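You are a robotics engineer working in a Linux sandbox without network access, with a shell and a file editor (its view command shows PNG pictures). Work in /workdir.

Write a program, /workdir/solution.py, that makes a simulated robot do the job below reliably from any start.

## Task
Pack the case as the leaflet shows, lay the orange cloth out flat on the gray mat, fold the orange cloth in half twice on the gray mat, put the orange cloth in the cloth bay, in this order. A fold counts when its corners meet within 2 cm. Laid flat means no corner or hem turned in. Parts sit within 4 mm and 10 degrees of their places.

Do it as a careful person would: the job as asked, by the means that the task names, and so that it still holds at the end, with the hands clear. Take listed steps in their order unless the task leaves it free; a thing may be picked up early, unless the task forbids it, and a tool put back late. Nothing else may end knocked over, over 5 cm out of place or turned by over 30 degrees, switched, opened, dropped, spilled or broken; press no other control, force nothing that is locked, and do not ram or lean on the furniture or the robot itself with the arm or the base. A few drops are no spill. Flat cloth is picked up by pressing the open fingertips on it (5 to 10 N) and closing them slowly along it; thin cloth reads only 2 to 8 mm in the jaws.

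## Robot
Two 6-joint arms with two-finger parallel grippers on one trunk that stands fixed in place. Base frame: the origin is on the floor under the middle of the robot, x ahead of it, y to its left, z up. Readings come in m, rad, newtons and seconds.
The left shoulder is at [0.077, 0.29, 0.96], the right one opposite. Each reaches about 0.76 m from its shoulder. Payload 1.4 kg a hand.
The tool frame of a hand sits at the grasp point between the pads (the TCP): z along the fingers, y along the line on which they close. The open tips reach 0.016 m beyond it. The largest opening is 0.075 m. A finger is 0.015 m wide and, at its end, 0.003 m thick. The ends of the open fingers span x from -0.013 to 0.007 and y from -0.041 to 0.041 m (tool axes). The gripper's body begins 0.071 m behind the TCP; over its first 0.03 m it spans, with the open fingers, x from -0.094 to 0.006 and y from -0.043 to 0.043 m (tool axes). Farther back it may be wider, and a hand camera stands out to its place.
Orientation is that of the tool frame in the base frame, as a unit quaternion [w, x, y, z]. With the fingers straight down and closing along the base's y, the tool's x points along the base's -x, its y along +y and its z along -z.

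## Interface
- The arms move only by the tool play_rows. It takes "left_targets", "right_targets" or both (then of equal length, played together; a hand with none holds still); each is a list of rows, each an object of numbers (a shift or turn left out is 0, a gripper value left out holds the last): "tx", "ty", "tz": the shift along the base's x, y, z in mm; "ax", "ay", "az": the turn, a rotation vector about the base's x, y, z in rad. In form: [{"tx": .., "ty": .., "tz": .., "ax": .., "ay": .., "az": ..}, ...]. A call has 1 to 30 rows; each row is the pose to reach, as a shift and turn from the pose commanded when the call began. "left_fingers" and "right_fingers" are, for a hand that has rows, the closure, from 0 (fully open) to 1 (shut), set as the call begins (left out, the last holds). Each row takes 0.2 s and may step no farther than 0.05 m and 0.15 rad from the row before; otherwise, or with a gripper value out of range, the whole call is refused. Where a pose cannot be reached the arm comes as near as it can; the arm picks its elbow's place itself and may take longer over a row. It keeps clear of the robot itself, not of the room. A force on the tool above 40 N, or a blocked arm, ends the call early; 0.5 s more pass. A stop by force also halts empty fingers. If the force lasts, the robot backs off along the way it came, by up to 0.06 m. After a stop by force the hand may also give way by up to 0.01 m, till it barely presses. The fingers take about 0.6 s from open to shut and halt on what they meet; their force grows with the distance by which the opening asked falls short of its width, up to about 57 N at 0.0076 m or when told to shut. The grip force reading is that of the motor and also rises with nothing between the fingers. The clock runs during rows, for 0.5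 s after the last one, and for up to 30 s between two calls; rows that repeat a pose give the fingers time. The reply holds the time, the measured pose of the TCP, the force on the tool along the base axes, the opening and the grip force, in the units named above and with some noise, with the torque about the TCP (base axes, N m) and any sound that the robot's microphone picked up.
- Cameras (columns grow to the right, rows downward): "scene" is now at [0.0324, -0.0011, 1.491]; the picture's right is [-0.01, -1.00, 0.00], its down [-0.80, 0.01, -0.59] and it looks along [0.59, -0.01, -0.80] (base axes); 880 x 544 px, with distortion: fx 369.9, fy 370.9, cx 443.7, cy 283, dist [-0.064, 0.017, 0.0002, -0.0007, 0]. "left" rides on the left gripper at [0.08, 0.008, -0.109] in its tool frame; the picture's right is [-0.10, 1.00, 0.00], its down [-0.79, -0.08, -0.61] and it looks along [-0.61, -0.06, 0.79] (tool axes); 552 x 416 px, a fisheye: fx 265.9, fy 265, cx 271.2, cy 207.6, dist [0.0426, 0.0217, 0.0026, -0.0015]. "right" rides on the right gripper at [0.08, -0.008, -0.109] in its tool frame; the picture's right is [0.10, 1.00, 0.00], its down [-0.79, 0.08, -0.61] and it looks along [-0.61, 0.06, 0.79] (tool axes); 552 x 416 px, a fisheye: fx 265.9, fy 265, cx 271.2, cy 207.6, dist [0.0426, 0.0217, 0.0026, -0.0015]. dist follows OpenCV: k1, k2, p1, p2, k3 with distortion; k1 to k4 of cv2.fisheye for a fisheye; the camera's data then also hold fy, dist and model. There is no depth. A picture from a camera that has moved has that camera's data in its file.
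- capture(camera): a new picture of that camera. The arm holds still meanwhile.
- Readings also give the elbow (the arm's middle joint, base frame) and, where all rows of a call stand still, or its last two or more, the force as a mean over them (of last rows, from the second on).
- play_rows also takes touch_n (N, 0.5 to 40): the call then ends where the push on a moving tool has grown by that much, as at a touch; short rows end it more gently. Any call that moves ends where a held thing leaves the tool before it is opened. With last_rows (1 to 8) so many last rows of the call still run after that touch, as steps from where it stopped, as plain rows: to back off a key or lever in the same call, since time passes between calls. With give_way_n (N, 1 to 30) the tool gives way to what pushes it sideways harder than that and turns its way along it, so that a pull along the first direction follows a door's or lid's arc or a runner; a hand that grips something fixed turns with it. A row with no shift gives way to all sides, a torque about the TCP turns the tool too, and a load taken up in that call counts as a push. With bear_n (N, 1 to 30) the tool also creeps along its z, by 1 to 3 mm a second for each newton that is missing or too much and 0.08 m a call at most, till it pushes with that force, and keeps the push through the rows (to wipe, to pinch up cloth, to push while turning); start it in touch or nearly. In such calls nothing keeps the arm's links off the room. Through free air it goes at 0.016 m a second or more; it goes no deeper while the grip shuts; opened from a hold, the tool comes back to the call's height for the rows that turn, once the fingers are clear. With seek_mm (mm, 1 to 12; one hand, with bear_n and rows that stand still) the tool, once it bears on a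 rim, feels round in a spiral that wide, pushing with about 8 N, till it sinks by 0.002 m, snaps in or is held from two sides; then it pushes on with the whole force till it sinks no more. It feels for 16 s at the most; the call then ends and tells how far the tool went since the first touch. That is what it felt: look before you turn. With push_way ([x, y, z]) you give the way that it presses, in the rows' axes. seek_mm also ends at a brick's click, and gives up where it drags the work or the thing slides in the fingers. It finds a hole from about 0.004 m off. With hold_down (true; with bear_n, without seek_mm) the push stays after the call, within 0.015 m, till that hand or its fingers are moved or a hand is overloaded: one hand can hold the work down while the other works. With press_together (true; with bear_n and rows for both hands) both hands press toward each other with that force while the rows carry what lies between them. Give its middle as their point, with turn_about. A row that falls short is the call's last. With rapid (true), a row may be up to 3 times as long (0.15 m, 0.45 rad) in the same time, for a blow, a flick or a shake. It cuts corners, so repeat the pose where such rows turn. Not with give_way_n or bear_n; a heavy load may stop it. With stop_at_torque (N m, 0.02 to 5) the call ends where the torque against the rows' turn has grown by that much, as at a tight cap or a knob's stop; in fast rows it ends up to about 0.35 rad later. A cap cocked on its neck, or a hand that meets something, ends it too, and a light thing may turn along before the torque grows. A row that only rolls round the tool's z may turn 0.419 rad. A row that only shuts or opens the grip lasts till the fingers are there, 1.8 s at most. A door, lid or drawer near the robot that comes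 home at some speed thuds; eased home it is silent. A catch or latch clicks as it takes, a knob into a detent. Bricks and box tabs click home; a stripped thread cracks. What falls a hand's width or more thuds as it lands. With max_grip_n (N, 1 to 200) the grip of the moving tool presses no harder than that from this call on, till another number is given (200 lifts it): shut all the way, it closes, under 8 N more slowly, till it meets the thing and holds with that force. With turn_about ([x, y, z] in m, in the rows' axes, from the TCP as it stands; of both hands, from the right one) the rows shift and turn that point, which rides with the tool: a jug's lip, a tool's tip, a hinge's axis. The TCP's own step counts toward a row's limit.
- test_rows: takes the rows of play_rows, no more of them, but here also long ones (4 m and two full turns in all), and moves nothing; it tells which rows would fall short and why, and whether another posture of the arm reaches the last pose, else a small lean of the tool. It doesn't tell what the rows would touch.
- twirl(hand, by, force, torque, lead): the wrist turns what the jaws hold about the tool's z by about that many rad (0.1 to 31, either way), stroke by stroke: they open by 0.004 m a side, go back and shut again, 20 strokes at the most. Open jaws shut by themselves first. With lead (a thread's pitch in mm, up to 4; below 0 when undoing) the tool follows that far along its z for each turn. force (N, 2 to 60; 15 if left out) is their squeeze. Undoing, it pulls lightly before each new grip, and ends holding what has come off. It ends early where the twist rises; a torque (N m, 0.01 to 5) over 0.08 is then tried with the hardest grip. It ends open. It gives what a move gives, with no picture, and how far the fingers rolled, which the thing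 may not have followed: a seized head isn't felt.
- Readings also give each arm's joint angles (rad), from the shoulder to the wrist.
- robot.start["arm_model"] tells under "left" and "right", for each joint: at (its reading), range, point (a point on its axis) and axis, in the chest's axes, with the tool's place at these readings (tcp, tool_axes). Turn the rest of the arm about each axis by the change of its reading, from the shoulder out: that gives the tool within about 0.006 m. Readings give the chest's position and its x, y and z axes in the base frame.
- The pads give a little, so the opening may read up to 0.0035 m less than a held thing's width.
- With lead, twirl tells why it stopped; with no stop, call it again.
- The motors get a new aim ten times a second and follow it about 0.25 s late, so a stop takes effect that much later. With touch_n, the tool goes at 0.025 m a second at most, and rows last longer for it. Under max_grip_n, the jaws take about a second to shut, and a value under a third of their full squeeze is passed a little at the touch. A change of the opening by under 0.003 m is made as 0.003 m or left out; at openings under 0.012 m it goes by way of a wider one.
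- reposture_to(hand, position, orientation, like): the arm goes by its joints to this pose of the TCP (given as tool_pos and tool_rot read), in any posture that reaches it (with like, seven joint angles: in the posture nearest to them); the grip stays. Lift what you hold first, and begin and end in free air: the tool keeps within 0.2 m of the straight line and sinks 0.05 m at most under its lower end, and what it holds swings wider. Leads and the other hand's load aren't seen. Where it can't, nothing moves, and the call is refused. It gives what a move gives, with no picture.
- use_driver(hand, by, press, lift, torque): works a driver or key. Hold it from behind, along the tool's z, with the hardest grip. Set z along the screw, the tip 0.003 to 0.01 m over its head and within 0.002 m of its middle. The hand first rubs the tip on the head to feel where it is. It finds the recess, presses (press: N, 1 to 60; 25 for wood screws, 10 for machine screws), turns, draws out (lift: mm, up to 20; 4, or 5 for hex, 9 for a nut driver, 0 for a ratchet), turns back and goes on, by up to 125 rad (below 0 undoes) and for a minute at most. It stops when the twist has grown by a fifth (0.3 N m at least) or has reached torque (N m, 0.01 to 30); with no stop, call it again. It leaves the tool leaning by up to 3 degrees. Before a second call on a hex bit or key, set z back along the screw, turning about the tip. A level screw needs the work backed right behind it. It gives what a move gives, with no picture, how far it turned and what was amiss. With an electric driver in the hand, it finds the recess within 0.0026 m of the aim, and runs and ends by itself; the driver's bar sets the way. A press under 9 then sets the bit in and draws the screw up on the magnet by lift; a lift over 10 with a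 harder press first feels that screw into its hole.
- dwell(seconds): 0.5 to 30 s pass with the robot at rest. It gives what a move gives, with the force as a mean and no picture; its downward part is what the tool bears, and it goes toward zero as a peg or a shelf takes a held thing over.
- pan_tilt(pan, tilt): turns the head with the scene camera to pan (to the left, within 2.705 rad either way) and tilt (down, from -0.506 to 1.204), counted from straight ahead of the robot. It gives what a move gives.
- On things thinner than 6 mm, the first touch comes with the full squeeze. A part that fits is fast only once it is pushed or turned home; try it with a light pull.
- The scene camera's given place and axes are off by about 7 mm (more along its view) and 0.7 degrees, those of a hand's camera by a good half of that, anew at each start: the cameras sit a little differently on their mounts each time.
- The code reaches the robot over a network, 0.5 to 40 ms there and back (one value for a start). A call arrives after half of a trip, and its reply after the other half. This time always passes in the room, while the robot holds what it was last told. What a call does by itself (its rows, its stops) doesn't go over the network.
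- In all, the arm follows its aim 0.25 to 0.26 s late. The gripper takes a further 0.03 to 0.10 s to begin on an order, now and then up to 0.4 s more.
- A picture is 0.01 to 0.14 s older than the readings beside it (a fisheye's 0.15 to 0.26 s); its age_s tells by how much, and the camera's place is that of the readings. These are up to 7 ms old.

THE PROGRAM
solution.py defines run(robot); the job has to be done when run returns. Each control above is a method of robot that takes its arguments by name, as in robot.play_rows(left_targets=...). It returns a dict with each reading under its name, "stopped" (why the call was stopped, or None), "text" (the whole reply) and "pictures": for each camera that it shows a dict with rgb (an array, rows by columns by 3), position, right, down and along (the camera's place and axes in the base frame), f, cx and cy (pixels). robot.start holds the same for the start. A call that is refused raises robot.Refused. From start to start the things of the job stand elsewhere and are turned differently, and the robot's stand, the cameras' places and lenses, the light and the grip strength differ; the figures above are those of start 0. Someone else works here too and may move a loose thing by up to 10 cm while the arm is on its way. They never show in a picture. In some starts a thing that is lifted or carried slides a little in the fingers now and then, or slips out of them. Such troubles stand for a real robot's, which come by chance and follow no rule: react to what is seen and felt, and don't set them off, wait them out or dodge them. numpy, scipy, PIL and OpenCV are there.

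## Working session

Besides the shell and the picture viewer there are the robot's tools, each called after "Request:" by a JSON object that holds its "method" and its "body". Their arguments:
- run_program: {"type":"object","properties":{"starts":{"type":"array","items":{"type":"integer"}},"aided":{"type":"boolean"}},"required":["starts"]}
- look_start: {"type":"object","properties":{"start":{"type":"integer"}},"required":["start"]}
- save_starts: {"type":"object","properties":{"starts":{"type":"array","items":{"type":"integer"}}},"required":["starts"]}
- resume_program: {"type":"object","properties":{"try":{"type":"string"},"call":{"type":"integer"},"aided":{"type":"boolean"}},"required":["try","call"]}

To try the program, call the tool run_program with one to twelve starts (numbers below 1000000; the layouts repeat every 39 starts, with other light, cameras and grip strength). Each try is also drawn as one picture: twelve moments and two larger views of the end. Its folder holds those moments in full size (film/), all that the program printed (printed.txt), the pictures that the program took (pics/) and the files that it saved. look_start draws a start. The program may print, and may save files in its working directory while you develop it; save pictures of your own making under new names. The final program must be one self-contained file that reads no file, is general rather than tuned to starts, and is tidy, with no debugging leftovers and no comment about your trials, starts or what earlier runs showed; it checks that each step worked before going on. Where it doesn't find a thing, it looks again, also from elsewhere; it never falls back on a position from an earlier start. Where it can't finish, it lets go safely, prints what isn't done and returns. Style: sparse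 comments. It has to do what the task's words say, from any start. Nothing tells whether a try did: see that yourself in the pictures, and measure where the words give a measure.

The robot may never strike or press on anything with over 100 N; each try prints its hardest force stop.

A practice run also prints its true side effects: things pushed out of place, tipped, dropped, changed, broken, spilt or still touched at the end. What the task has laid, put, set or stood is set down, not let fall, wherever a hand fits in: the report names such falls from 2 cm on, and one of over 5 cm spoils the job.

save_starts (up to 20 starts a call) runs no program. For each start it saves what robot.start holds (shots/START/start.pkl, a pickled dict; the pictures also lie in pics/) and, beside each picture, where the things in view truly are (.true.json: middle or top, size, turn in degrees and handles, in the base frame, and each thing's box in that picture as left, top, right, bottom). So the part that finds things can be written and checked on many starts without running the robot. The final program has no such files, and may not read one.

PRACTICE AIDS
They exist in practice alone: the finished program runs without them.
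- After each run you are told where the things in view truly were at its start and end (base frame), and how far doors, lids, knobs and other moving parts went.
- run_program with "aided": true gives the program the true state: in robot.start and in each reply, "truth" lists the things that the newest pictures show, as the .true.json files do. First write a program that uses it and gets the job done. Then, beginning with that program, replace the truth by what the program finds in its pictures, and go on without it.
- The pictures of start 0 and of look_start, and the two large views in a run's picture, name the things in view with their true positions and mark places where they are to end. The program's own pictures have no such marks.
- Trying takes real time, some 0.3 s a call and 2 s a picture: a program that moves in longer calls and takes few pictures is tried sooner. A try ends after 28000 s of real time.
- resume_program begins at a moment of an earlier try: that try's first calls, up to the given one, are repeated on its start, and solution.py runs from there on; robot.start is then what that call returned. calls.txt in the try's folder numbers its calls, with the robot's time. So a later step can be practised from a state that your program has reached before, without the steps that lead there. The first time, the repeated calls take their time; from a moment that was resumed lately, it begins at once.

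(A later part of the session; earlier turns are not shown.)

```bash
cd /workdir; cat src/j_cloth.py src/l_fold.py
```

```text
SIDE, FROM_HEM, FROM_SIDE = 0.265, 0.023, 0.012
EMPTY, FRICTION, PINCH_N, SWING_Z = 0.0006, 0.9, 7.0, 0.89


def curve(start, end, height, shape):
    """Points from the start to the end, by rows of the share of the way and the share of the height."""
    runs, heights = np.array(shape, float).T
    return start + np.outer(runs, end - start) + np.outer(heights * height, UP)


RISING = ((0, 0), (0, 0.12), (0.1, 0.4), (0.3, 0.7), (0.6, 0.95), (1, 1))
TRAILING = ((0, 1), (0, 0.91), (0.17, 0.82), (0.35, 0.71), (0.57, 0.53), (0.8, 0.32), (1.07, 0.11), (1.06, 0.08), (1, 0))
OVERTURNING = (*TRAILING[:6], (0.88, 0.24), (0.8, 0.15), (0.66, 0.06), (0.6, 0))
TURNING = ((0, 0), (0.08, 0.25), (0.24, 0.62), (0.42, 0.94), (0.58, 1), (0.74, 0.72), (0.9, 0.3), (1, 0))


class Grip:
    """Where to pinch a corner so that the ridge in the fingers runs along its hem to the next corner, or the last."""

    def __init__(self, corner, onward):
        self.along = unit(corner.inward + (1 if onward else -1) * np.cross(corner.inward, UP))
        self.into = unit(corner.inward - (1 if onward else -1) * np.cross(corner.inward, UP))
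        self.point = corner.point + FROM_HEM * self.into + FROM_SIDE * self.along


class Hands:
    """Both hands' ways with the cloth."""

    def __init__(self, rig, bodies):
        guard = np.mgrid[0.176:0.177, -0.44:0.441:0.011, TABLE_Z:0.87:0.012].reshape(3, -1).T
        self.rig, self.site, self.room = rig, rig.site, Room(rig.site, [guard, *bodies])
        self.arms = (rig.left, rig.right)
        self.mat = rig.site.poses["mat"][:3, 3] + TABLE_Z * UP
        self.outline, self.wary = None, True

    def rise(self, arm):
        """Lifts a hand straight till it is high enough to swing, and if need be toward the middle of its reach."""
        for height, aside in ((0.03, 0.0), (0.03, 0.5), (0.05, 0.4), (0.05, 0.4), (0.03, 1.0), (0.05, 0.4), (0.05, 0.0)):
            if arm.at[2] > SWING_Z:
                return
            with contextlib.suppress(Unfinished):
                easy = (arm.base + (0.3, -0.15 * arm.side, 0) - arm.at) * (1, 1, 0)
                self.rig.move(arm, [shifted(arm.T, height * (UP + aside * unit(easy)))], rest=1)
        if arm.at[2] < SWING_Z - 0.03:
            raise Unfinished("the %s hand can't be lifted" % arm.name)

    def stand_by(self, arms):
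        """Sends the hands to the sides of the mat, where their cameras look at it."""
        for arm in arms:
            self.rise(arm)
        grid = np.array(list(itertools.product((-0.9, -0.6, -0.3, 0, 0.3, 0.6, 0.9), LEANS, ROLLS)))
        cost = np.sum(((grid - (0, 0.6, 0)) / (0.6, 0.2, 0.7)) ** 2, 1)
        posts = [Stances(arm, vec(min(self.mat[0], 0.38), self.mat[1] + 0.28 * arm.side, 1.0),
                         grid - (arm.side * np.pi / 2, 0, 0), cost) for arm in arms]
        if goals := {post.arm: post.T[0] for post in posts if norm(post.arm.at - post.T[0, :3, 3]) > 0.03}:
            self.rig.go(goals, OPEN)

    def survey(self):
        """The cloth's outline; unless it lies on the mat, with the arms out of the way and from more than one side."""
        self.rig.face(self.mat - (0, 0.06, 0))
        self.outline = Outline(self.rig.scene(), self.site)
        for aside in (-0.3, 0.15):
            if not self.outline.on_mat(0.05):
                self.rig.park(self.arms)
                self.rig.face(self.mat + (0, aside, 0))
                self.outline = max(self.outline, Outline(self.rig.scene(), self.site), key=lambda outline: outline.area)
        self.truth = true_cloth(self.rig)  # DEV
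        log('area %.3f' % (self.outline.area / SIDE ** 2), ' '.join('%s(%d,%d a%d f%.1f)' % ('x' if self.truth is None or self.truth[0] is None or (d := np.linalg.norm((self.truth[0] - c.point)[:, :2], axis=1)).min() > 0.01 else d.argmin(), *(c.point - self.mat)[:2] * 1000, np.degrees(c.angle), c.flaw) for c in self.outline.corners), (sides_of(q) * 1000).astype(int) if (q := self.outline.quad()) else '')  # DEV
        return self.outline

    def look_from_the_sides(self):
        self.stand_by(self.arms)
        self.outline.compare([Outline(self.rig.look(arm), self.site) for arm in self.arms])
        log('parallax', [int(c.parallax * 1000) for c in self.outline.corners])  # DEV

    @staticmethod
    def check(stopped):
        if stopped:
            raise Setback(stopped)

    def bear(self, handling, k, steps, opening=None, push=0.0):
        """Presses down near one of the points, by steps of a shift for each hand and a force."""
        self.rig.play({arm: [pressing(arm, handling.pose(arm, k, shifts.get(arm, 0) - 0.002 * UP), push - newtons * UP)
                             for shifts, newtons in steps] for arm in handling.arms}, opening, free=False)

    def glide(self, routes, newtons):
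        """Slides the pressing fingers through their poses, pushing ahead by what friction holds them back."""
        counts, paths = np.max([self.rig.counts(poses, 0.009) for poses in routes.values()], 0), {}
        for arm, poses in routes.items():
            rows = [(nudged(T, share * gap(T, on)), unit(gap(T, on)[:3])) for T, on, count in zip(poses, poses[1:], counts)
                    for share in np.arange(1, count + 1) / count]
            paths[arm] = [pressing(arm, shifted(T, -0.002 * UP), newtons * (FRICTION * way - UP))
                          for T, way in rows + [rows[-1], rows[-1], (poses[-1], 0.0)]]
        self.rig.play(paths, free=False)
        for a, poses in routes.items(): log('  slid', a.name, (gap(poses[0], a.T)[:3] * 1000).round(), (gap(poses[0], poses[-1])[:3] * 1000).round(), a.force)  # DEV

    def slide(self, handling, k, shifts, newtons=3.0):
        self.glide({arm: [handling.pose(arm, k), handling.pose(arm, k, shift)] for arm, shift in shifts.items()}, newtons)
        handling.shift(shifts)

    def come_down(self, handling):
        """Goes down to the first points, unless the cloth no longer lies there as it was seen."""
        rig, arms = self.rig, handling.arms
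        self.check(not handling.feasible and "the cloth is out of reach")
        log('press', [(a.name, ((handling.routes[a][0] - self.mat) * 1000).astype(int)[:2].tolist(), handling.angles[a][0].round(2).tolist(), handling.angles[a][-1].round(2).tolist()) for a in arms], 'cost', handling.cost)  # DEV
        if idle := [arm for arm in self.arms if arm not in arms and arm.at[0] > 0.15]:
            rig.park(idle)
        self.check(rig.go(handling.above(self.room, 0, 0.17, 0.06), {arm: handling.opening * (arm not in handling.helpers) for arm in arms}))
        self.check(rig.play(rig.lines({arm: [T] for arm, T in handling.above(self.room, 0, 0.09).items()}, 0.03, 1)))
        change = max(self.outline.mismatch(rig.look(arm), handling.routes[arm][0], 0.05) for arm in arms)
        log('  change', change)  # DEV
        self.wary = not self.wary or change < 0.3
        self.check(not self.wary and "the cloth was moved")
        self.check(rig.play(rig.lines({arm: [handling.pose(arm, 0, height * UP) for height in (0.03, 0.012, 0.005)]
                                       for arm in arms}, 0.03, 1)))

    def press(self, handling, newtons):
        self.come_down(handling)
        self.bear(handling, 0, [({}, newtons * share) for share in (0, 0.5, 1, 1)])
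        for a in handling.arms: log('  pressed', a.name, 'miss', (gap(handling.pose(a, 0), a.T) * 1000).round(1)[:3], 'F', a.force)  # DEV
        peek(self, 'pressed', handling.arms)  # DEV

    def pinch(self, handling):
        """Takes up a ridge of the top layer."""
        self.press(handling, PINCH_N)
        self.bear(handling, 0, [({}, PINCH_N)], 0.0)
        self.test_grip(handling, {})

    def plough(self, handling, thickness, push, pinned=None):
        """Takes up all the layers at a side: the outer finger, skimming the mat, closes on the inner one at the first point.

        If a point is to be pinned, the other hand bears on it meanwhile, so that the layers don't slide on each other."""
        arm, wide, inward = handling.arms[0], handling.opening, handling.into
        self.check(not handling.feasible and "the cloth is out of reach")
        openings = np.r_[np.linspace(wide, 0.0125, round((wide - 0.0125) / 0.009) + 1), 0]
        stance = handling.angles[arm][0]
        rolls = lowering(stance[0], -inward) * thickness / np.maximum(openings - 0.0015, 0.012)
        stance[2] = rolls[0]
        if pinned is not None:
            handling.assist(self.room, next(other for other in self.arms if other is not arm), pinned)
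        handling.shift({arm: -wide / 2 * inward})
        self.press(handling, PINCH_N)
        own = handling.only(arm)
        for opening, stance[2] in zip(openings[1:], rolls[1:]):
            self.bear(own, 0, [({arm: (wide - opening) / 2 * inward}, PINCH_N)], opening, push * inward)
            peek(self, 'closing', handling.arms)  # DEV
        handling.shift({arm: wide / 2 * inward})
        for helper in handling.helpers:
            peek(self, 'held', handling.arms)  # DEV
            self.withdraw(handling.only(helper))
        handling.arms = [arm]
        self.test_grip(handling, {arm: -inward})

    def test_grip(self, handling, outward):
        self.rig.play(self.rig.lines(handling.poses([0], 0.001 * UP), rest=1), free=False)
        for a in handling.arms: log('  shut', a.name, a.width, a.squeeze)  # DEV
        peek(self, 'shut', handling.arms)  # DEV
        if any(arm.width < EMPTY for arm in handling.arms):
            self.open_out(handling, 0, outward)
            self.withdraw(handling, 0)
            raise Setback("the cloth was not pinched")

    def carry(self, handling, first=1, last=None, step=0.025, free=True):
        """Follows the routes; after a stop, from the next point on."""
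        last = handling.count - 1 if last is None else last
        self.check(not handling.feasible and "the way is out of reach")
        for _ in range(3):
            stopped = self.rig.play(self.rig.lines(handling.poses(range(first, last + 1)), step, 1), free=free)
            for a in handling.arms: log('  carried', a.name, a.width, a.squeeze, 'miss', (gap(handling.pose(a, last), a.T) * 1000).round(1)[:3], 'F', a.force)  # DEV
            if not stopped:
                return
            nearest = np.argmin(sum(np.linalg.norm(handling.routes[arm] - arm.at, axis=1) for arm in handling.arms))
            first = int(np.clip(nearest + 1, first, last))
        raise Setback(stopped)

    def land(self, handling, k, newtons):
        """Presses down on what lies under one of the points."""
        for arm in handling.arms:
            point, roll = handling.routes[arm][k], handling.angles[arm][k, 2]
            handling.shift({arm: (self.site.floor(point) + arm.width / 2 * abs(np.sin(roll)) - point[2]) * UP})
        self.bear(handling, k, [({}, 0), ({}, newtons)])

    def open_out(self, handling, k, outward, newtons=3.0):
        """Bears down and opens so that the outer fingers alone move, which draws the ridges flat."""
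        self.land(handling, k, newtons)
        shifts = {arm: way * handling.opening / 2 for arm, way in outward.items()}
        for share in (0.5, 1):
            self.bear(handling, k, [({arm: shift * share for arm, shift in shifts.items()}, newtons)], handling.opening * share)
        handling.shift(shifts)
        peek(self, 'opened', handling.arms)  # DEV

    def sweep(self, handling):
        """Lets go of a hem that was turned over, stands the fingers up around its flap and strokes that out."""
        (arm,), rig = handling.arms, self.rig
        ahead, rolled = unit(handling.slides[arm] * (1, 1, 0)), handling.pose(arm, -1)
        aside = rolled[:3, 1] * np.sign(rolled[2, 1]) * (abs(rolled[2, 1]) > 0.2)
        for opening in (0.012, 0.024):
            rig.play(rig.lines({arm: [shifted(rolled, opening / 2 * aside)]}), opening, free=False)
        peek(self, 'let go', handling.arms)  # DEV
        handling.angles[arm][-1, 2] = 0.0
        rig.play(rig.lines({arm: [handling.pose(arm, -1, 0.004 * ahead * norm(aside) + 0.001 * UP)]}, rest=1), free=False)
        peek(self, 'upright', handling.arms)  # DEV
        handling.shift(handling.slides)
        self.carry(handling, handling.count - 1, step=0.01)
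        peek(self, 'swept', handling.arms)  # DEV

    def withdraw(self, handling, k=-1):
        rig, arms = self.rig, handling.arms
        near, far = handling.above(self.room, k, 0.09), handling.above(self.room, k, 0.17, 0.06)
        rig.play(rig.lines({arm: [handling.pose(arm, k, 0.03 * UP), near[arm], far[arm]] for arm in arms}))
        self.stand_by(arms)

    def clear(self):
        """From wherever they stand, the hands set down what they hold and go back."""
        rig = self.rig
        if holding := [arm for arm in self.arms if EMPTY < arm.width < 0.009]:
            with contextlib.suppress(Unfinished):
                rig.play(rig.lines({arm: [shifted(arm.T, min(self.site.floor(arm.at) + 0.035 - arm.at[2], 0) * UP)]
                                    for arm in holding}))
            rig.hold(holding, JAWS)
        self.stand_by(self.arms)


STEPS = 60
DOUBLING = np.array([(-0.02, 0, 0.22), (0.04, 0, 0.188), (0.1, 0, 0.158), (0.144, 0, 0.125), (0.137, 0, 0.099),
                     (0.107, 0, 0.079), (0.066, 0, 0.052), (0.023, 0, 0.021), (0.016, 0, 0.002)])
DRAWING = np.array([(-0.024, 0.195, 0.005), (-0.016, 0.16, 0.045), (-0.008, 0.12, 0.055), (0.007, 0.04, 0.045),
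                    (0.017, -0.02, 0.018), (0.022, -0.048, 0.005)])
STOW_J, FOLD_J, TRAIL, OVER, LOWER_HALF = 0.03, 0.04, 0.7, 0.012, 0.125
# How thick two and four layers are taken to be, at the first try to grip them and at the next ones.
PAIR, STACK = (0.0009, 0.0016, 0.0003), (0.005, 0.0032, 0.002)
# The shortest and the longest that the right, far, left and near sides of a true fold are.
HALVED = np.array([(0.117, 0.256, 0.117, 0.252), (0.141, 0.283, 0.141, 0.276)])
QUARTERED = np.array([(0.123, 0.115, 0.115, 0.119), (0.15, 0.148, 0.144, 0.143)])


def is_folded(outline, bounds):
    """Whether the outline has such sides; layers whose corners miss each other by 2 cm make one of them 1 cm longer."""
    quad, sides = outline.quad(), bounds.mean(0)
    return bool(quad and np.all(np.clip(sides_of(quad), *bounds) == sides_of(quad))
                and abs(outline.area / (sides[0] * sides[1]) - 1) < 0.1 and outline.on_mat(0.012))


class Folder:
    """Folds the flat cloth twice and puts it in its bay. A quad's corners count from the near right one."""

    def __init__(self, hands):
        self.hands, self.rig, self.room = hands, hands.rig, hands.room
        self.bay = apply(hands.site.poses["case"], vec(*BAY, BAY_Z))
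        self.pair = self.stack = None

    def halving(self, quad):
        """Both hands lift the cloth by its near hem, trail its far half on the mat and come back over that."""
        grips = {self.rig.left: Grip(quad[3], True), self.rig.right: Grip(quad[0], False)}
        x, y, _ = self.hands.mat
        middle = vec(max(0.305, x - 0.135), np.clip(0.07, y - 0.05, y + 0.045), TABLE_Z)
        routes, turns = {}, {}
        for arm, grip in grips.items():
            hem = middle + (0, arm.side * (SIDE / 2 - FROM_SIDE - 0.003), 0.002)
            routes[arm] = [*curve(grip.point, hem - (0.04, 0, 0), 0.245, RISING), *(hem + DOUBLING)]
            turns[arm] = np.minimum(np.arange(len(routes[arm])) / 4, 1) * wrap(-arm.side * np.pi / 2 - heading_of(grip.along))
        return Handling(self.room, routes, {arm: heading_of(grip.into) for arm, grip in grips.items()}, turns,
                        slides={arm: vec(-0.02, 0, 0) for arm in grips}, slack=0.2)

    def misses(self, fold, reach):
        """How far each hand's landing is from its place over the corner under it, and whether both are seen."""
        corners, misses = Outline(self.rig.scene(), self.hands.site).corners, {}
        true_cloth(self.rig, 'trailed' if reach > 0.04 else 'late')  # DEV
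        for arm, route in fold.routes.items():
            expected = route[-1] + (-DOUBLING[-1, 0], arm.side * FROM_SIDE, 0)
            seen = [(corner.point - expected) * (1, 1, 0) for corner in corners
                    if corner.flaw < 2 and corner.inward @ vec(1, -arm.side, 0) > 1.2 and norm(corner.point - expected) < reach]
            if seen:
                misses[arm] = min(seen, key=norm)
        log('   misses', {a.name: (m[:2] * 1000).round().tolist() for a, m in misses.items()})  # DEV
        left, right = (misses.get(arm, sum(misses.values(), np.zeros(3))) for arm in fold.arms)
        excess = vec(0, max(left[1] - right[1] - 0.003, 0) / 2, 0)
        return dict(zip(fold.arms, (left - excess, right + excess))), len(misses) == 2

    def halve(self, fold):
        """The trailing corners slide back as the cloth doubles over, so they are looked at before that and after it."""
        hands, turn = self.hands, fold.count - 5
        self.pair, self.stack = itertools.cycle(PAIR), itertools.cycle(STACK)
        hands.pinch(fold)
        hands.carry(fold, 1, 5, 0.03)
        peek(hands, 'hanging')  # DEV
        for again in (True, True, False):
            hands.carry(fold, 6, turn, 0.03)
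            misses, sound = self.misses(fold, 0.06)
            if sound or not again:
                break
            self.rig.play(self.rig.lines(fold.poses(range(turn, 4, -1), 0.015 * UP), rest=2))
        fold.shift(misses)
        hands.carry(fold, turn + 1, turn + 2, 0.015)
        fold.shift({arm: np.clip(miss, -0.016, 0.016) for arm, miss in self.misses(fold, 0.03)[0].items()})
        hands.carry(fold, turn + 3, step=0.015)
        peek(hands, 'arrived')  # DEV
        hands.open_out(fold, -1, {arm: vec(-1, 0, 0) for arm in fold.arms})
        hands.withdraw(fold)

    @staticmethod
    def across(quad, right, left):
        """Points of the right and the left side, this far from their near corners."""
        near_right, far_right, far_left, near_left = (corner.point for corner in quad)
        return near_right + right * unit(far_right - near_right), near_left + left * unit(far_left - near_left)

    def quartering(self, quad):
        """The left hand takes both layers of the right side over to the left one, with its fingertips trailing."""
        arm, (start, end) = self.rig.left, self.across(quad, 0.061, 0.061)
        into = unit(end - start)
        route = curve(start + (FOLD_J - 0.004) * into, end - (FOLD_J - OVER) * into + 0.008 * UP, 0.095, TURNING)
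        fold = Handling(self.room, {arm: route}, {arm: heading_of(into)}, slides={arm: 0.05 * into + 0.004 * UP},
                        opening=FOLD_J, slack=0.15, dips=np.outer((0, 0, 0.2, 0.5, 0.8, 1, 1, 1), TRAIL * into))
        fold.into, fold.corner = into, quad[3].point
        return fold

    def extent(self, fold):
        """Where the cloth begins and ends along its near side, counted from the corner that stays."""
        rim = Outline(self.rig.scene(), self.hands.site).rim - fold.corner
        strip = rim[np.abs(rim @ np.cross(fold.into, UP) - 0.019) < 0.011] @ fold.into
        ends = [np.median(end) if len(end) else 0.0 for end in (strip[strip < -0.06], strip[strip > -0.03])]
        log('   extent', np.round(ends, 4) * 1000)  # DEV
        return ends

    def quarter(self, fold):
        """Turns the side over, then draws it on till the crease has rolled to the middle."""
        hands = self.hands
        hands.plough(fold, next(self.pair), 2.0)
        hands.carry(fold, 1, 4, 0.02)
        crease, hem = self.extent(fold)
        if hem - crease > 0.19:
            self.rig.play(self.rig.lines(fold.poses([3, 2, 1, 0]), 0.02))
            hands.open_out(fold, 0, {self.rig.left: -fold.into})
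            hands.withdraw(fold, 0)
            raise Setback("the lower layer stayed behind")
        true_cloth(self.rig, 'top')  # DEV
        fold.shift({self.rig.left: 0.012 * UP})
        hands.carry(fold, 5, step=0.02)
        for _ in range(3):
            surplus = hem - self.extent(fold)[0] - LOWER_HALF
            true_cloth(self.rig, 'arrived')  # DEV
            if not 0.001 < surplus < 0.03:
                break
            fold.shift({self.rig.left: min(1.8 * surplus, 0.016) * fold.into})
            hands.carry(fold, fold.count - 1, step=0.01)
        fold.shift({self.rig.left: -0.012 * UP})
        hands.carry(fold, fold.count - 1, step=0.01)
        hands.sweep(fold)
        hands.withdraw(fold)

    def stowing(self, quad):
        """The right hand takes the stack by its last crease and draws it over the case's wall, so that it never hangs."""
        arm, crease = self.rig.right, self.across(quad, 0.085, 0.085)[0]
        into = unit(quad[3].point + quad[2].point - quad[1].point - quad[0].point)
        grip = crease + (STOW_J - 0.005) * into
        route = [grip, grip + 0.014 * UP, *apply(self.hands.site.poses["case"], DRAWING + (*BAY, BAY_Z))]
        turns = np.clip(np.arange(len(route)) - 1, 0, 1) * wrap(np.pi / 2 - heading_of(into))
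        stow = Handling(self.room, {arm: route}, {arm: heading_of(into)}, {arm: turns}, opening=STOW_J, slack=0.2)
        stow.into, stow.corner = into, quad[3].point + 0.036 * quad[3].inward
        return stow

    def stow(self, stow):
        hands = self.hands
        hands.plough(stow, next(self.stack), 6.0, stow.corner)
        hands.carry(stow, step=0.02)
        peek(hands, 'arrived')  # DEV
        hands.open_out(stow, -1, {self.rig.right: vec(0, -1, 0)})
        hands.withdraw(stow)

    def stowed(self):
        """Whether the folded cloth lies inside its bay."""
        self.rig.park([self.rig.right])
        self.rig.face(self.bay)
        outline = Outline(self.rig.scene(), self.hands.site, BAY_Z + 0.004)
        true_cloth(self.rig, 'bay')  # DEV
        if outline.area < 0.2 * SIDE ** 2:
            return False
        own = apply(inverse(self.hands.site.poses["case"]), outline.rim)[:, :2] - BAY
        log('in bay', outline.area / SIDE ** 2, own.min(0), own.max(0), sides_of(q) if (q := outline.quad()) else '')  # DEV
        quad = outline.quad()
        if FORCE_REDO and FORCE_REDO.pop(): return False  # DEV
        return bool(np.all(np.abs(own) < BAY_HALF + 0.004) and quad and sides_of(quad)[3] < 0.143)


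class ClothJob:
    """Takes the cloth from a heap to its bay; each step is chosen by how the cloth is seen to lie."""

    def __init__(self, rig, bodies):
        self.hands = Hands(rig, bodies)
        self.spreader, self.folder = Spreader(self.hands), Folder(self.hands)
        self.folds = 0

    def step(self):
        """Tells whether the cloth is stowed."""
        outline, folder, folds = self.hands.survey(), self.folder, self.folds
        quad = outline.quad()
        if folds == 2 and is_folded(outline, QUARTERED) and (stow := folder.stowing(quad)).feasible:
            checkpoint('f2', self.hands.rig)  # DEV
            inspect(self.hands, quad)  # DEV
            folder.stow(stow)
            return folder.stowed()
        if folds and is_folded(outline, HALVED) and (fold := folder.quartering(quad)).feasible:
            checkpoint('f1', self.hands.rig)  # DEV
            self.folds = 2
            folder.quarter(fold)
            return False
        self.folds = 0
        if folds and outline.area < 0.7 * SIDE ** 2:
            log('BADFOLD', folds)  # DEV
            print("The fold is not true; starting over.")
            self.spreader.areas = []
            self.spreader.begin([corner.point for corner in quad[1:3]] if quad else (), 4.0)
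            if outline.area < 0.4 * SIDE ** 2:
                self.spreader.fetch(outline, quad[3:] if quad else [])
                return False
        ready = is_flat(outline) and (fold := folder.halving(quad)).feasible
        if (not ready and self.spreader.brush(outline)) or self.spreader.smooth(outline, not ready):
            return False
        if ready:
            checkpoint('flat', self.hands.rig)  # DEV
            self.folds = 1
            folder.halve(fold)
        else:
            self.spreader.rearrange(outline)
        return False

    def do(self):
        hands, setbacks = self.hands, 0
        hands.stand_by(hands.arms)
        for _ in range(STEPS):
            _now[0] - T0[0] > LIMIT and DEVSTOP()  # DEV
            try:
                if self.step():
                    return
                setbacks = 0
            except (Setback, Unfinished) as setback:
                log('SETBACK', setback)  # DEV
                print("Trying again:", setback)
                hands.clear()
                if (setbacks := setbacks + 1) > 7:
                    break
        raise Unfinished("the cloth is not folded and stowed")
```

```bash
cd /workdir; cat > /tmp/c12.py <<'E'
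import pickle,sys,numpy as np
st,rec=pickle.load(open(sys.argv[1]+'/rec.pkl','rb'))
last=None
for i,(n,k,r) in enumerate(rec):
    if not isinstance(r,dict): continue
    tr=r.get('truth') or []
    c=[t for t in tr if 'case' in t.get('name','')]
    s=''
    if c:
        cc=np.round(c[0]['centre'],3); 
        if last is None or np.abs(cc-last).max()>0.001: s='CASE %s %s'%(cc,c[0].get('yaw_deg',c[0].get('turn')))
        last=cc
    if s or i>len(rec)-45:
        print(i,n,round(r.get('time',0),1),np.round(r['right_tool_pos'],3),np.round(r['right_contact_force'],0),np.round(r['left_tool_pos'],3),(r.get('stopped') or '')[:30],s)
E
python3 /tmp/c12.py runs/052_start12; tail -30 runs/052_start12/log.txt | cut -c1-220
```

```text
0 play_rows 1.2 [ 0.233 -0.493  0.97 ] [-1.  2. -2.] [0.322 0.091 0.97 ]  CASE [ 0.395 -0.31   0.744] None
4 play_rows 12.3 [ 0.364 -0.256  0.929] [-4. -0. -1.] [0.106 0.57  0.96 ]  CASE [ 0.395 -0.232  0.774] None
8 play_rows 17.9 [ 0.453 -0.441  0.95 ] [-8.  3. -4.] [0.105 0.569 0.96 ]  CASE [ 0.395 -0.31   0.744] None
15 play_rows 37.5 [ 0.11  -0.568  0.96 ] [ 1. -4.  1.] [ 0.364 -0.079  0.952]  CASE [ 0.395 -0.232  0.774] None
21 play_rows 44.5 [ 0.11  -0.568  0.96 ] [ 0. -3. -1.] [0.351 0.193 0.919]  CASE [ 0.395 -0.31   0.744] None
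24 play_rows 63.0 [ 0.382 -0.201  1.026] [-2. -1. -1.] [0.379 0.386 1.02 ]  CASE [ 0.395 -0.232  0.774] None
29 play_rows 75.7 [ 0.112 -0.58   0.957] [ 2. -2.  1.] [0.379 0.386 1.022]  CASE [ 0.395 -0.31   0.744] None
30 play_rows 79.9 [ 0.112 -0.58   0.957] [ 0. -2.  1.] [0.365 0.076 0.936]  CASE [ 0.395 -0.232  0.774] None
38 play_rows 100.6 [ 0.111 -0.58   0.956] [-0. -1.  1.] [0.376 0.38  1.023]  CASE [ 0.395 -0.31   0.744] None
41 play_rows 108.2 [ 0.382 -0.198  1.024] [-3.  0. -2.] [0.375 0.381 1.023]  CASE [ 0.395 -0.232  0.774] None
55 play_rows 128.8 [ 0.467 -0.015  1.038] [-4. -3. -3.] [0.472 0.138 1.042]  CASE [ 0.709 -0.132  0.873] None
63 play_rows 142.0 [ 0.259 -0.05   0.763] [-1. -0.  2.] [0.258 0.174 0.762]  CASE [ 0.395 -0.232  0.774] None
78 play_rows 168.3 [ 0.501 -0.052  0.76 ] [4. 1. 6.] [0.498 0.175 0.757]  CASE [ 0.709 -0.132  0.873] None
79 play_rows 170.9 [ 0.446 -0.087  0.928] [5. 2. 0.] [0.438 0.196 0.927]  CASE [ 0.395 -0.232  0.774] None
118 play_rows 236.4 [ 0.11  -0.583  0.963] [1. 0. 2.] [0.38  0.381 1.022]  CASE [ 0.395 -0.31   0.744] None
119 play_rows 240.3 [ 0.11  -0.583  0.963] [ 0. -0.  1.] [ 0.301 -0.01   0.934]  CASE [ 0.395 -0.232  0.774] None
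126 play_rows 248.3 [ 0.11  -0.582  0.963] [1. 0. 2.] [ 0.337 -0.044  0.759]  
127 play_rows 249.5 [ 0.11  -0.582  0.962] [ 1. -0.  2.] [ 0.336 -0.041  0.76 ]  
128 play_rows 250.7 [ 0.11  -0.582  0.962] [0. 0. 0.] [ 0.336 -0.045  0.762]  
[133 254s] top TRUE open 0.2800 top 0.8660 corners [[-122, 117, 1], [-109, -16, 99], [-119, -3, 102], [-117, 113, 2]]
[133 254s] top MEET [ 6.5 16.7]
[134 256s]   carried left 0.0025 13.4000 miss [-1.3  1.1 -1.8] F [-0.9  0.   1.2]
[135 256s]    extent [-127.2    4.8]
[135 256s] arrived TRUE open 0.2500 top 0.7880 corners [[-122, 117, 1], [-112, 70, 40], [-127, 88, 40], [-118, 113, 2]]
[135 256s] arrived MEET [ 5.7 23.4 46.4 48.9 57.7 61.9]
[136 258s]   carried left 0.0025 13.0000 miss [ 1.4  0.8 -1. ] F [-3.8 -0.7  2. ]
[137 258s]    extent [-120.9    4.8]
[137 258s] arrived TRUE open 0.2400 top 0.7890 corners [[-122, 118, 1], [-110, 83, 41], [-124, 99, 42], [-118, 114, 3]]
[137 258s] arrived MEET [ 6.  21.3 42.2 45.2 49.7 54.5]
[138 260s]   carried left 0.0025 13.4000 miss [-2.3  1.1 -0.9] F [-1.1 -1.   1.4]
[142 266s]   carried left 0.0236 0.0000 miss [-0.2 -1.2 -0. ] F [ 2.5 -1.7 -1.7]
[146 272s]  TRUE open 0.2600 top 0.7630 corners [[-122, 118, 1], [-128, 115, 4], [-130, 126, 4], [-119, 113, 3]]
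[146 272s]  MEET [ 6.2  7.3  9.3 11.2 11.7 17.1]
[146 272s] area 0.259 x(-117,-9 a93 f0.8) x(13,0 a93 f0.3) x(11,109 a145 f4.3) x(-12,137 a115 f2.4) 2(-128,122 a99 f0.7) [131 139 117 133]
[146 272s] checkpoint f2 call 146
[146 272s] press [('right', [-34, 6], [0.14, 0.15, -0.18], [0.0, 0.0, 0.0]), ('left', [-101, 99], [0.6, -0.15, 0.45], [0.6, -0.15, 0.45])] cost 0.0943
[150 281s]   change 0.0170
[152 284s]   SHORT left hand out of reach, approached as far as the arm can: row 3 (row 3: the arm would meet the robot's body; short by 0.004 m and 0.017 rad)
[152 284s]   pressed right miss [-0.7 -0.5 -0.2] F [ 2.7  1.3 10.8]
[152 284s]   pressed left miss [-0.2 -3.   2. ] F [-1.2  3.4 12.7]
[158 295s]   shut right 0.0076 39.6000
[159 295s] shut TRUE open 0.2600 top 0.7630 corners [[-121, 113, 1], [-127, 103, 5], [-129, 118, 6], [-119, 109, 3]]
[159 295s] shut MEET [ 4.9 10.2 10.7 12.3 13.8 15.2]
[162 303s]   carried right 0.0072 38.0000 miss [-1.1  8.5 -9.7] F [-3.2  6.8  5.4]
[170 319s] bay TRUE open 0.2600 top 0.7740 corners [[19, -235, 11], [11, -261, 14], [13, -244, 14], [21, -246, 12]]
[170 319s] bay MEET [ 8.5 11.2 11.2 17.1 18.1 27.4]
[170 319s] in bay 0.2569 [-0.0651 -0.0644] [0.0821 0.0888] [0.1362 0.1271 0.1355 0.1344]
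[170 319s] DONE
[170 319s] wall 805.4032Traceback (most recent call last):
  File "/tmp/c12.py", line 14, in <module>
    print(i,n,round(r.get('time',0),1),np.round(r['right_tool_pos'],3),np.round(r['right_contact_force'],0),np.round(r['left_tool_pos'],3),(r.get('stopped') or '')[:30],s)
                                                ~^^^^^^^^^^^^^^^^^^
KeyError: 'right_tool_pos'
```

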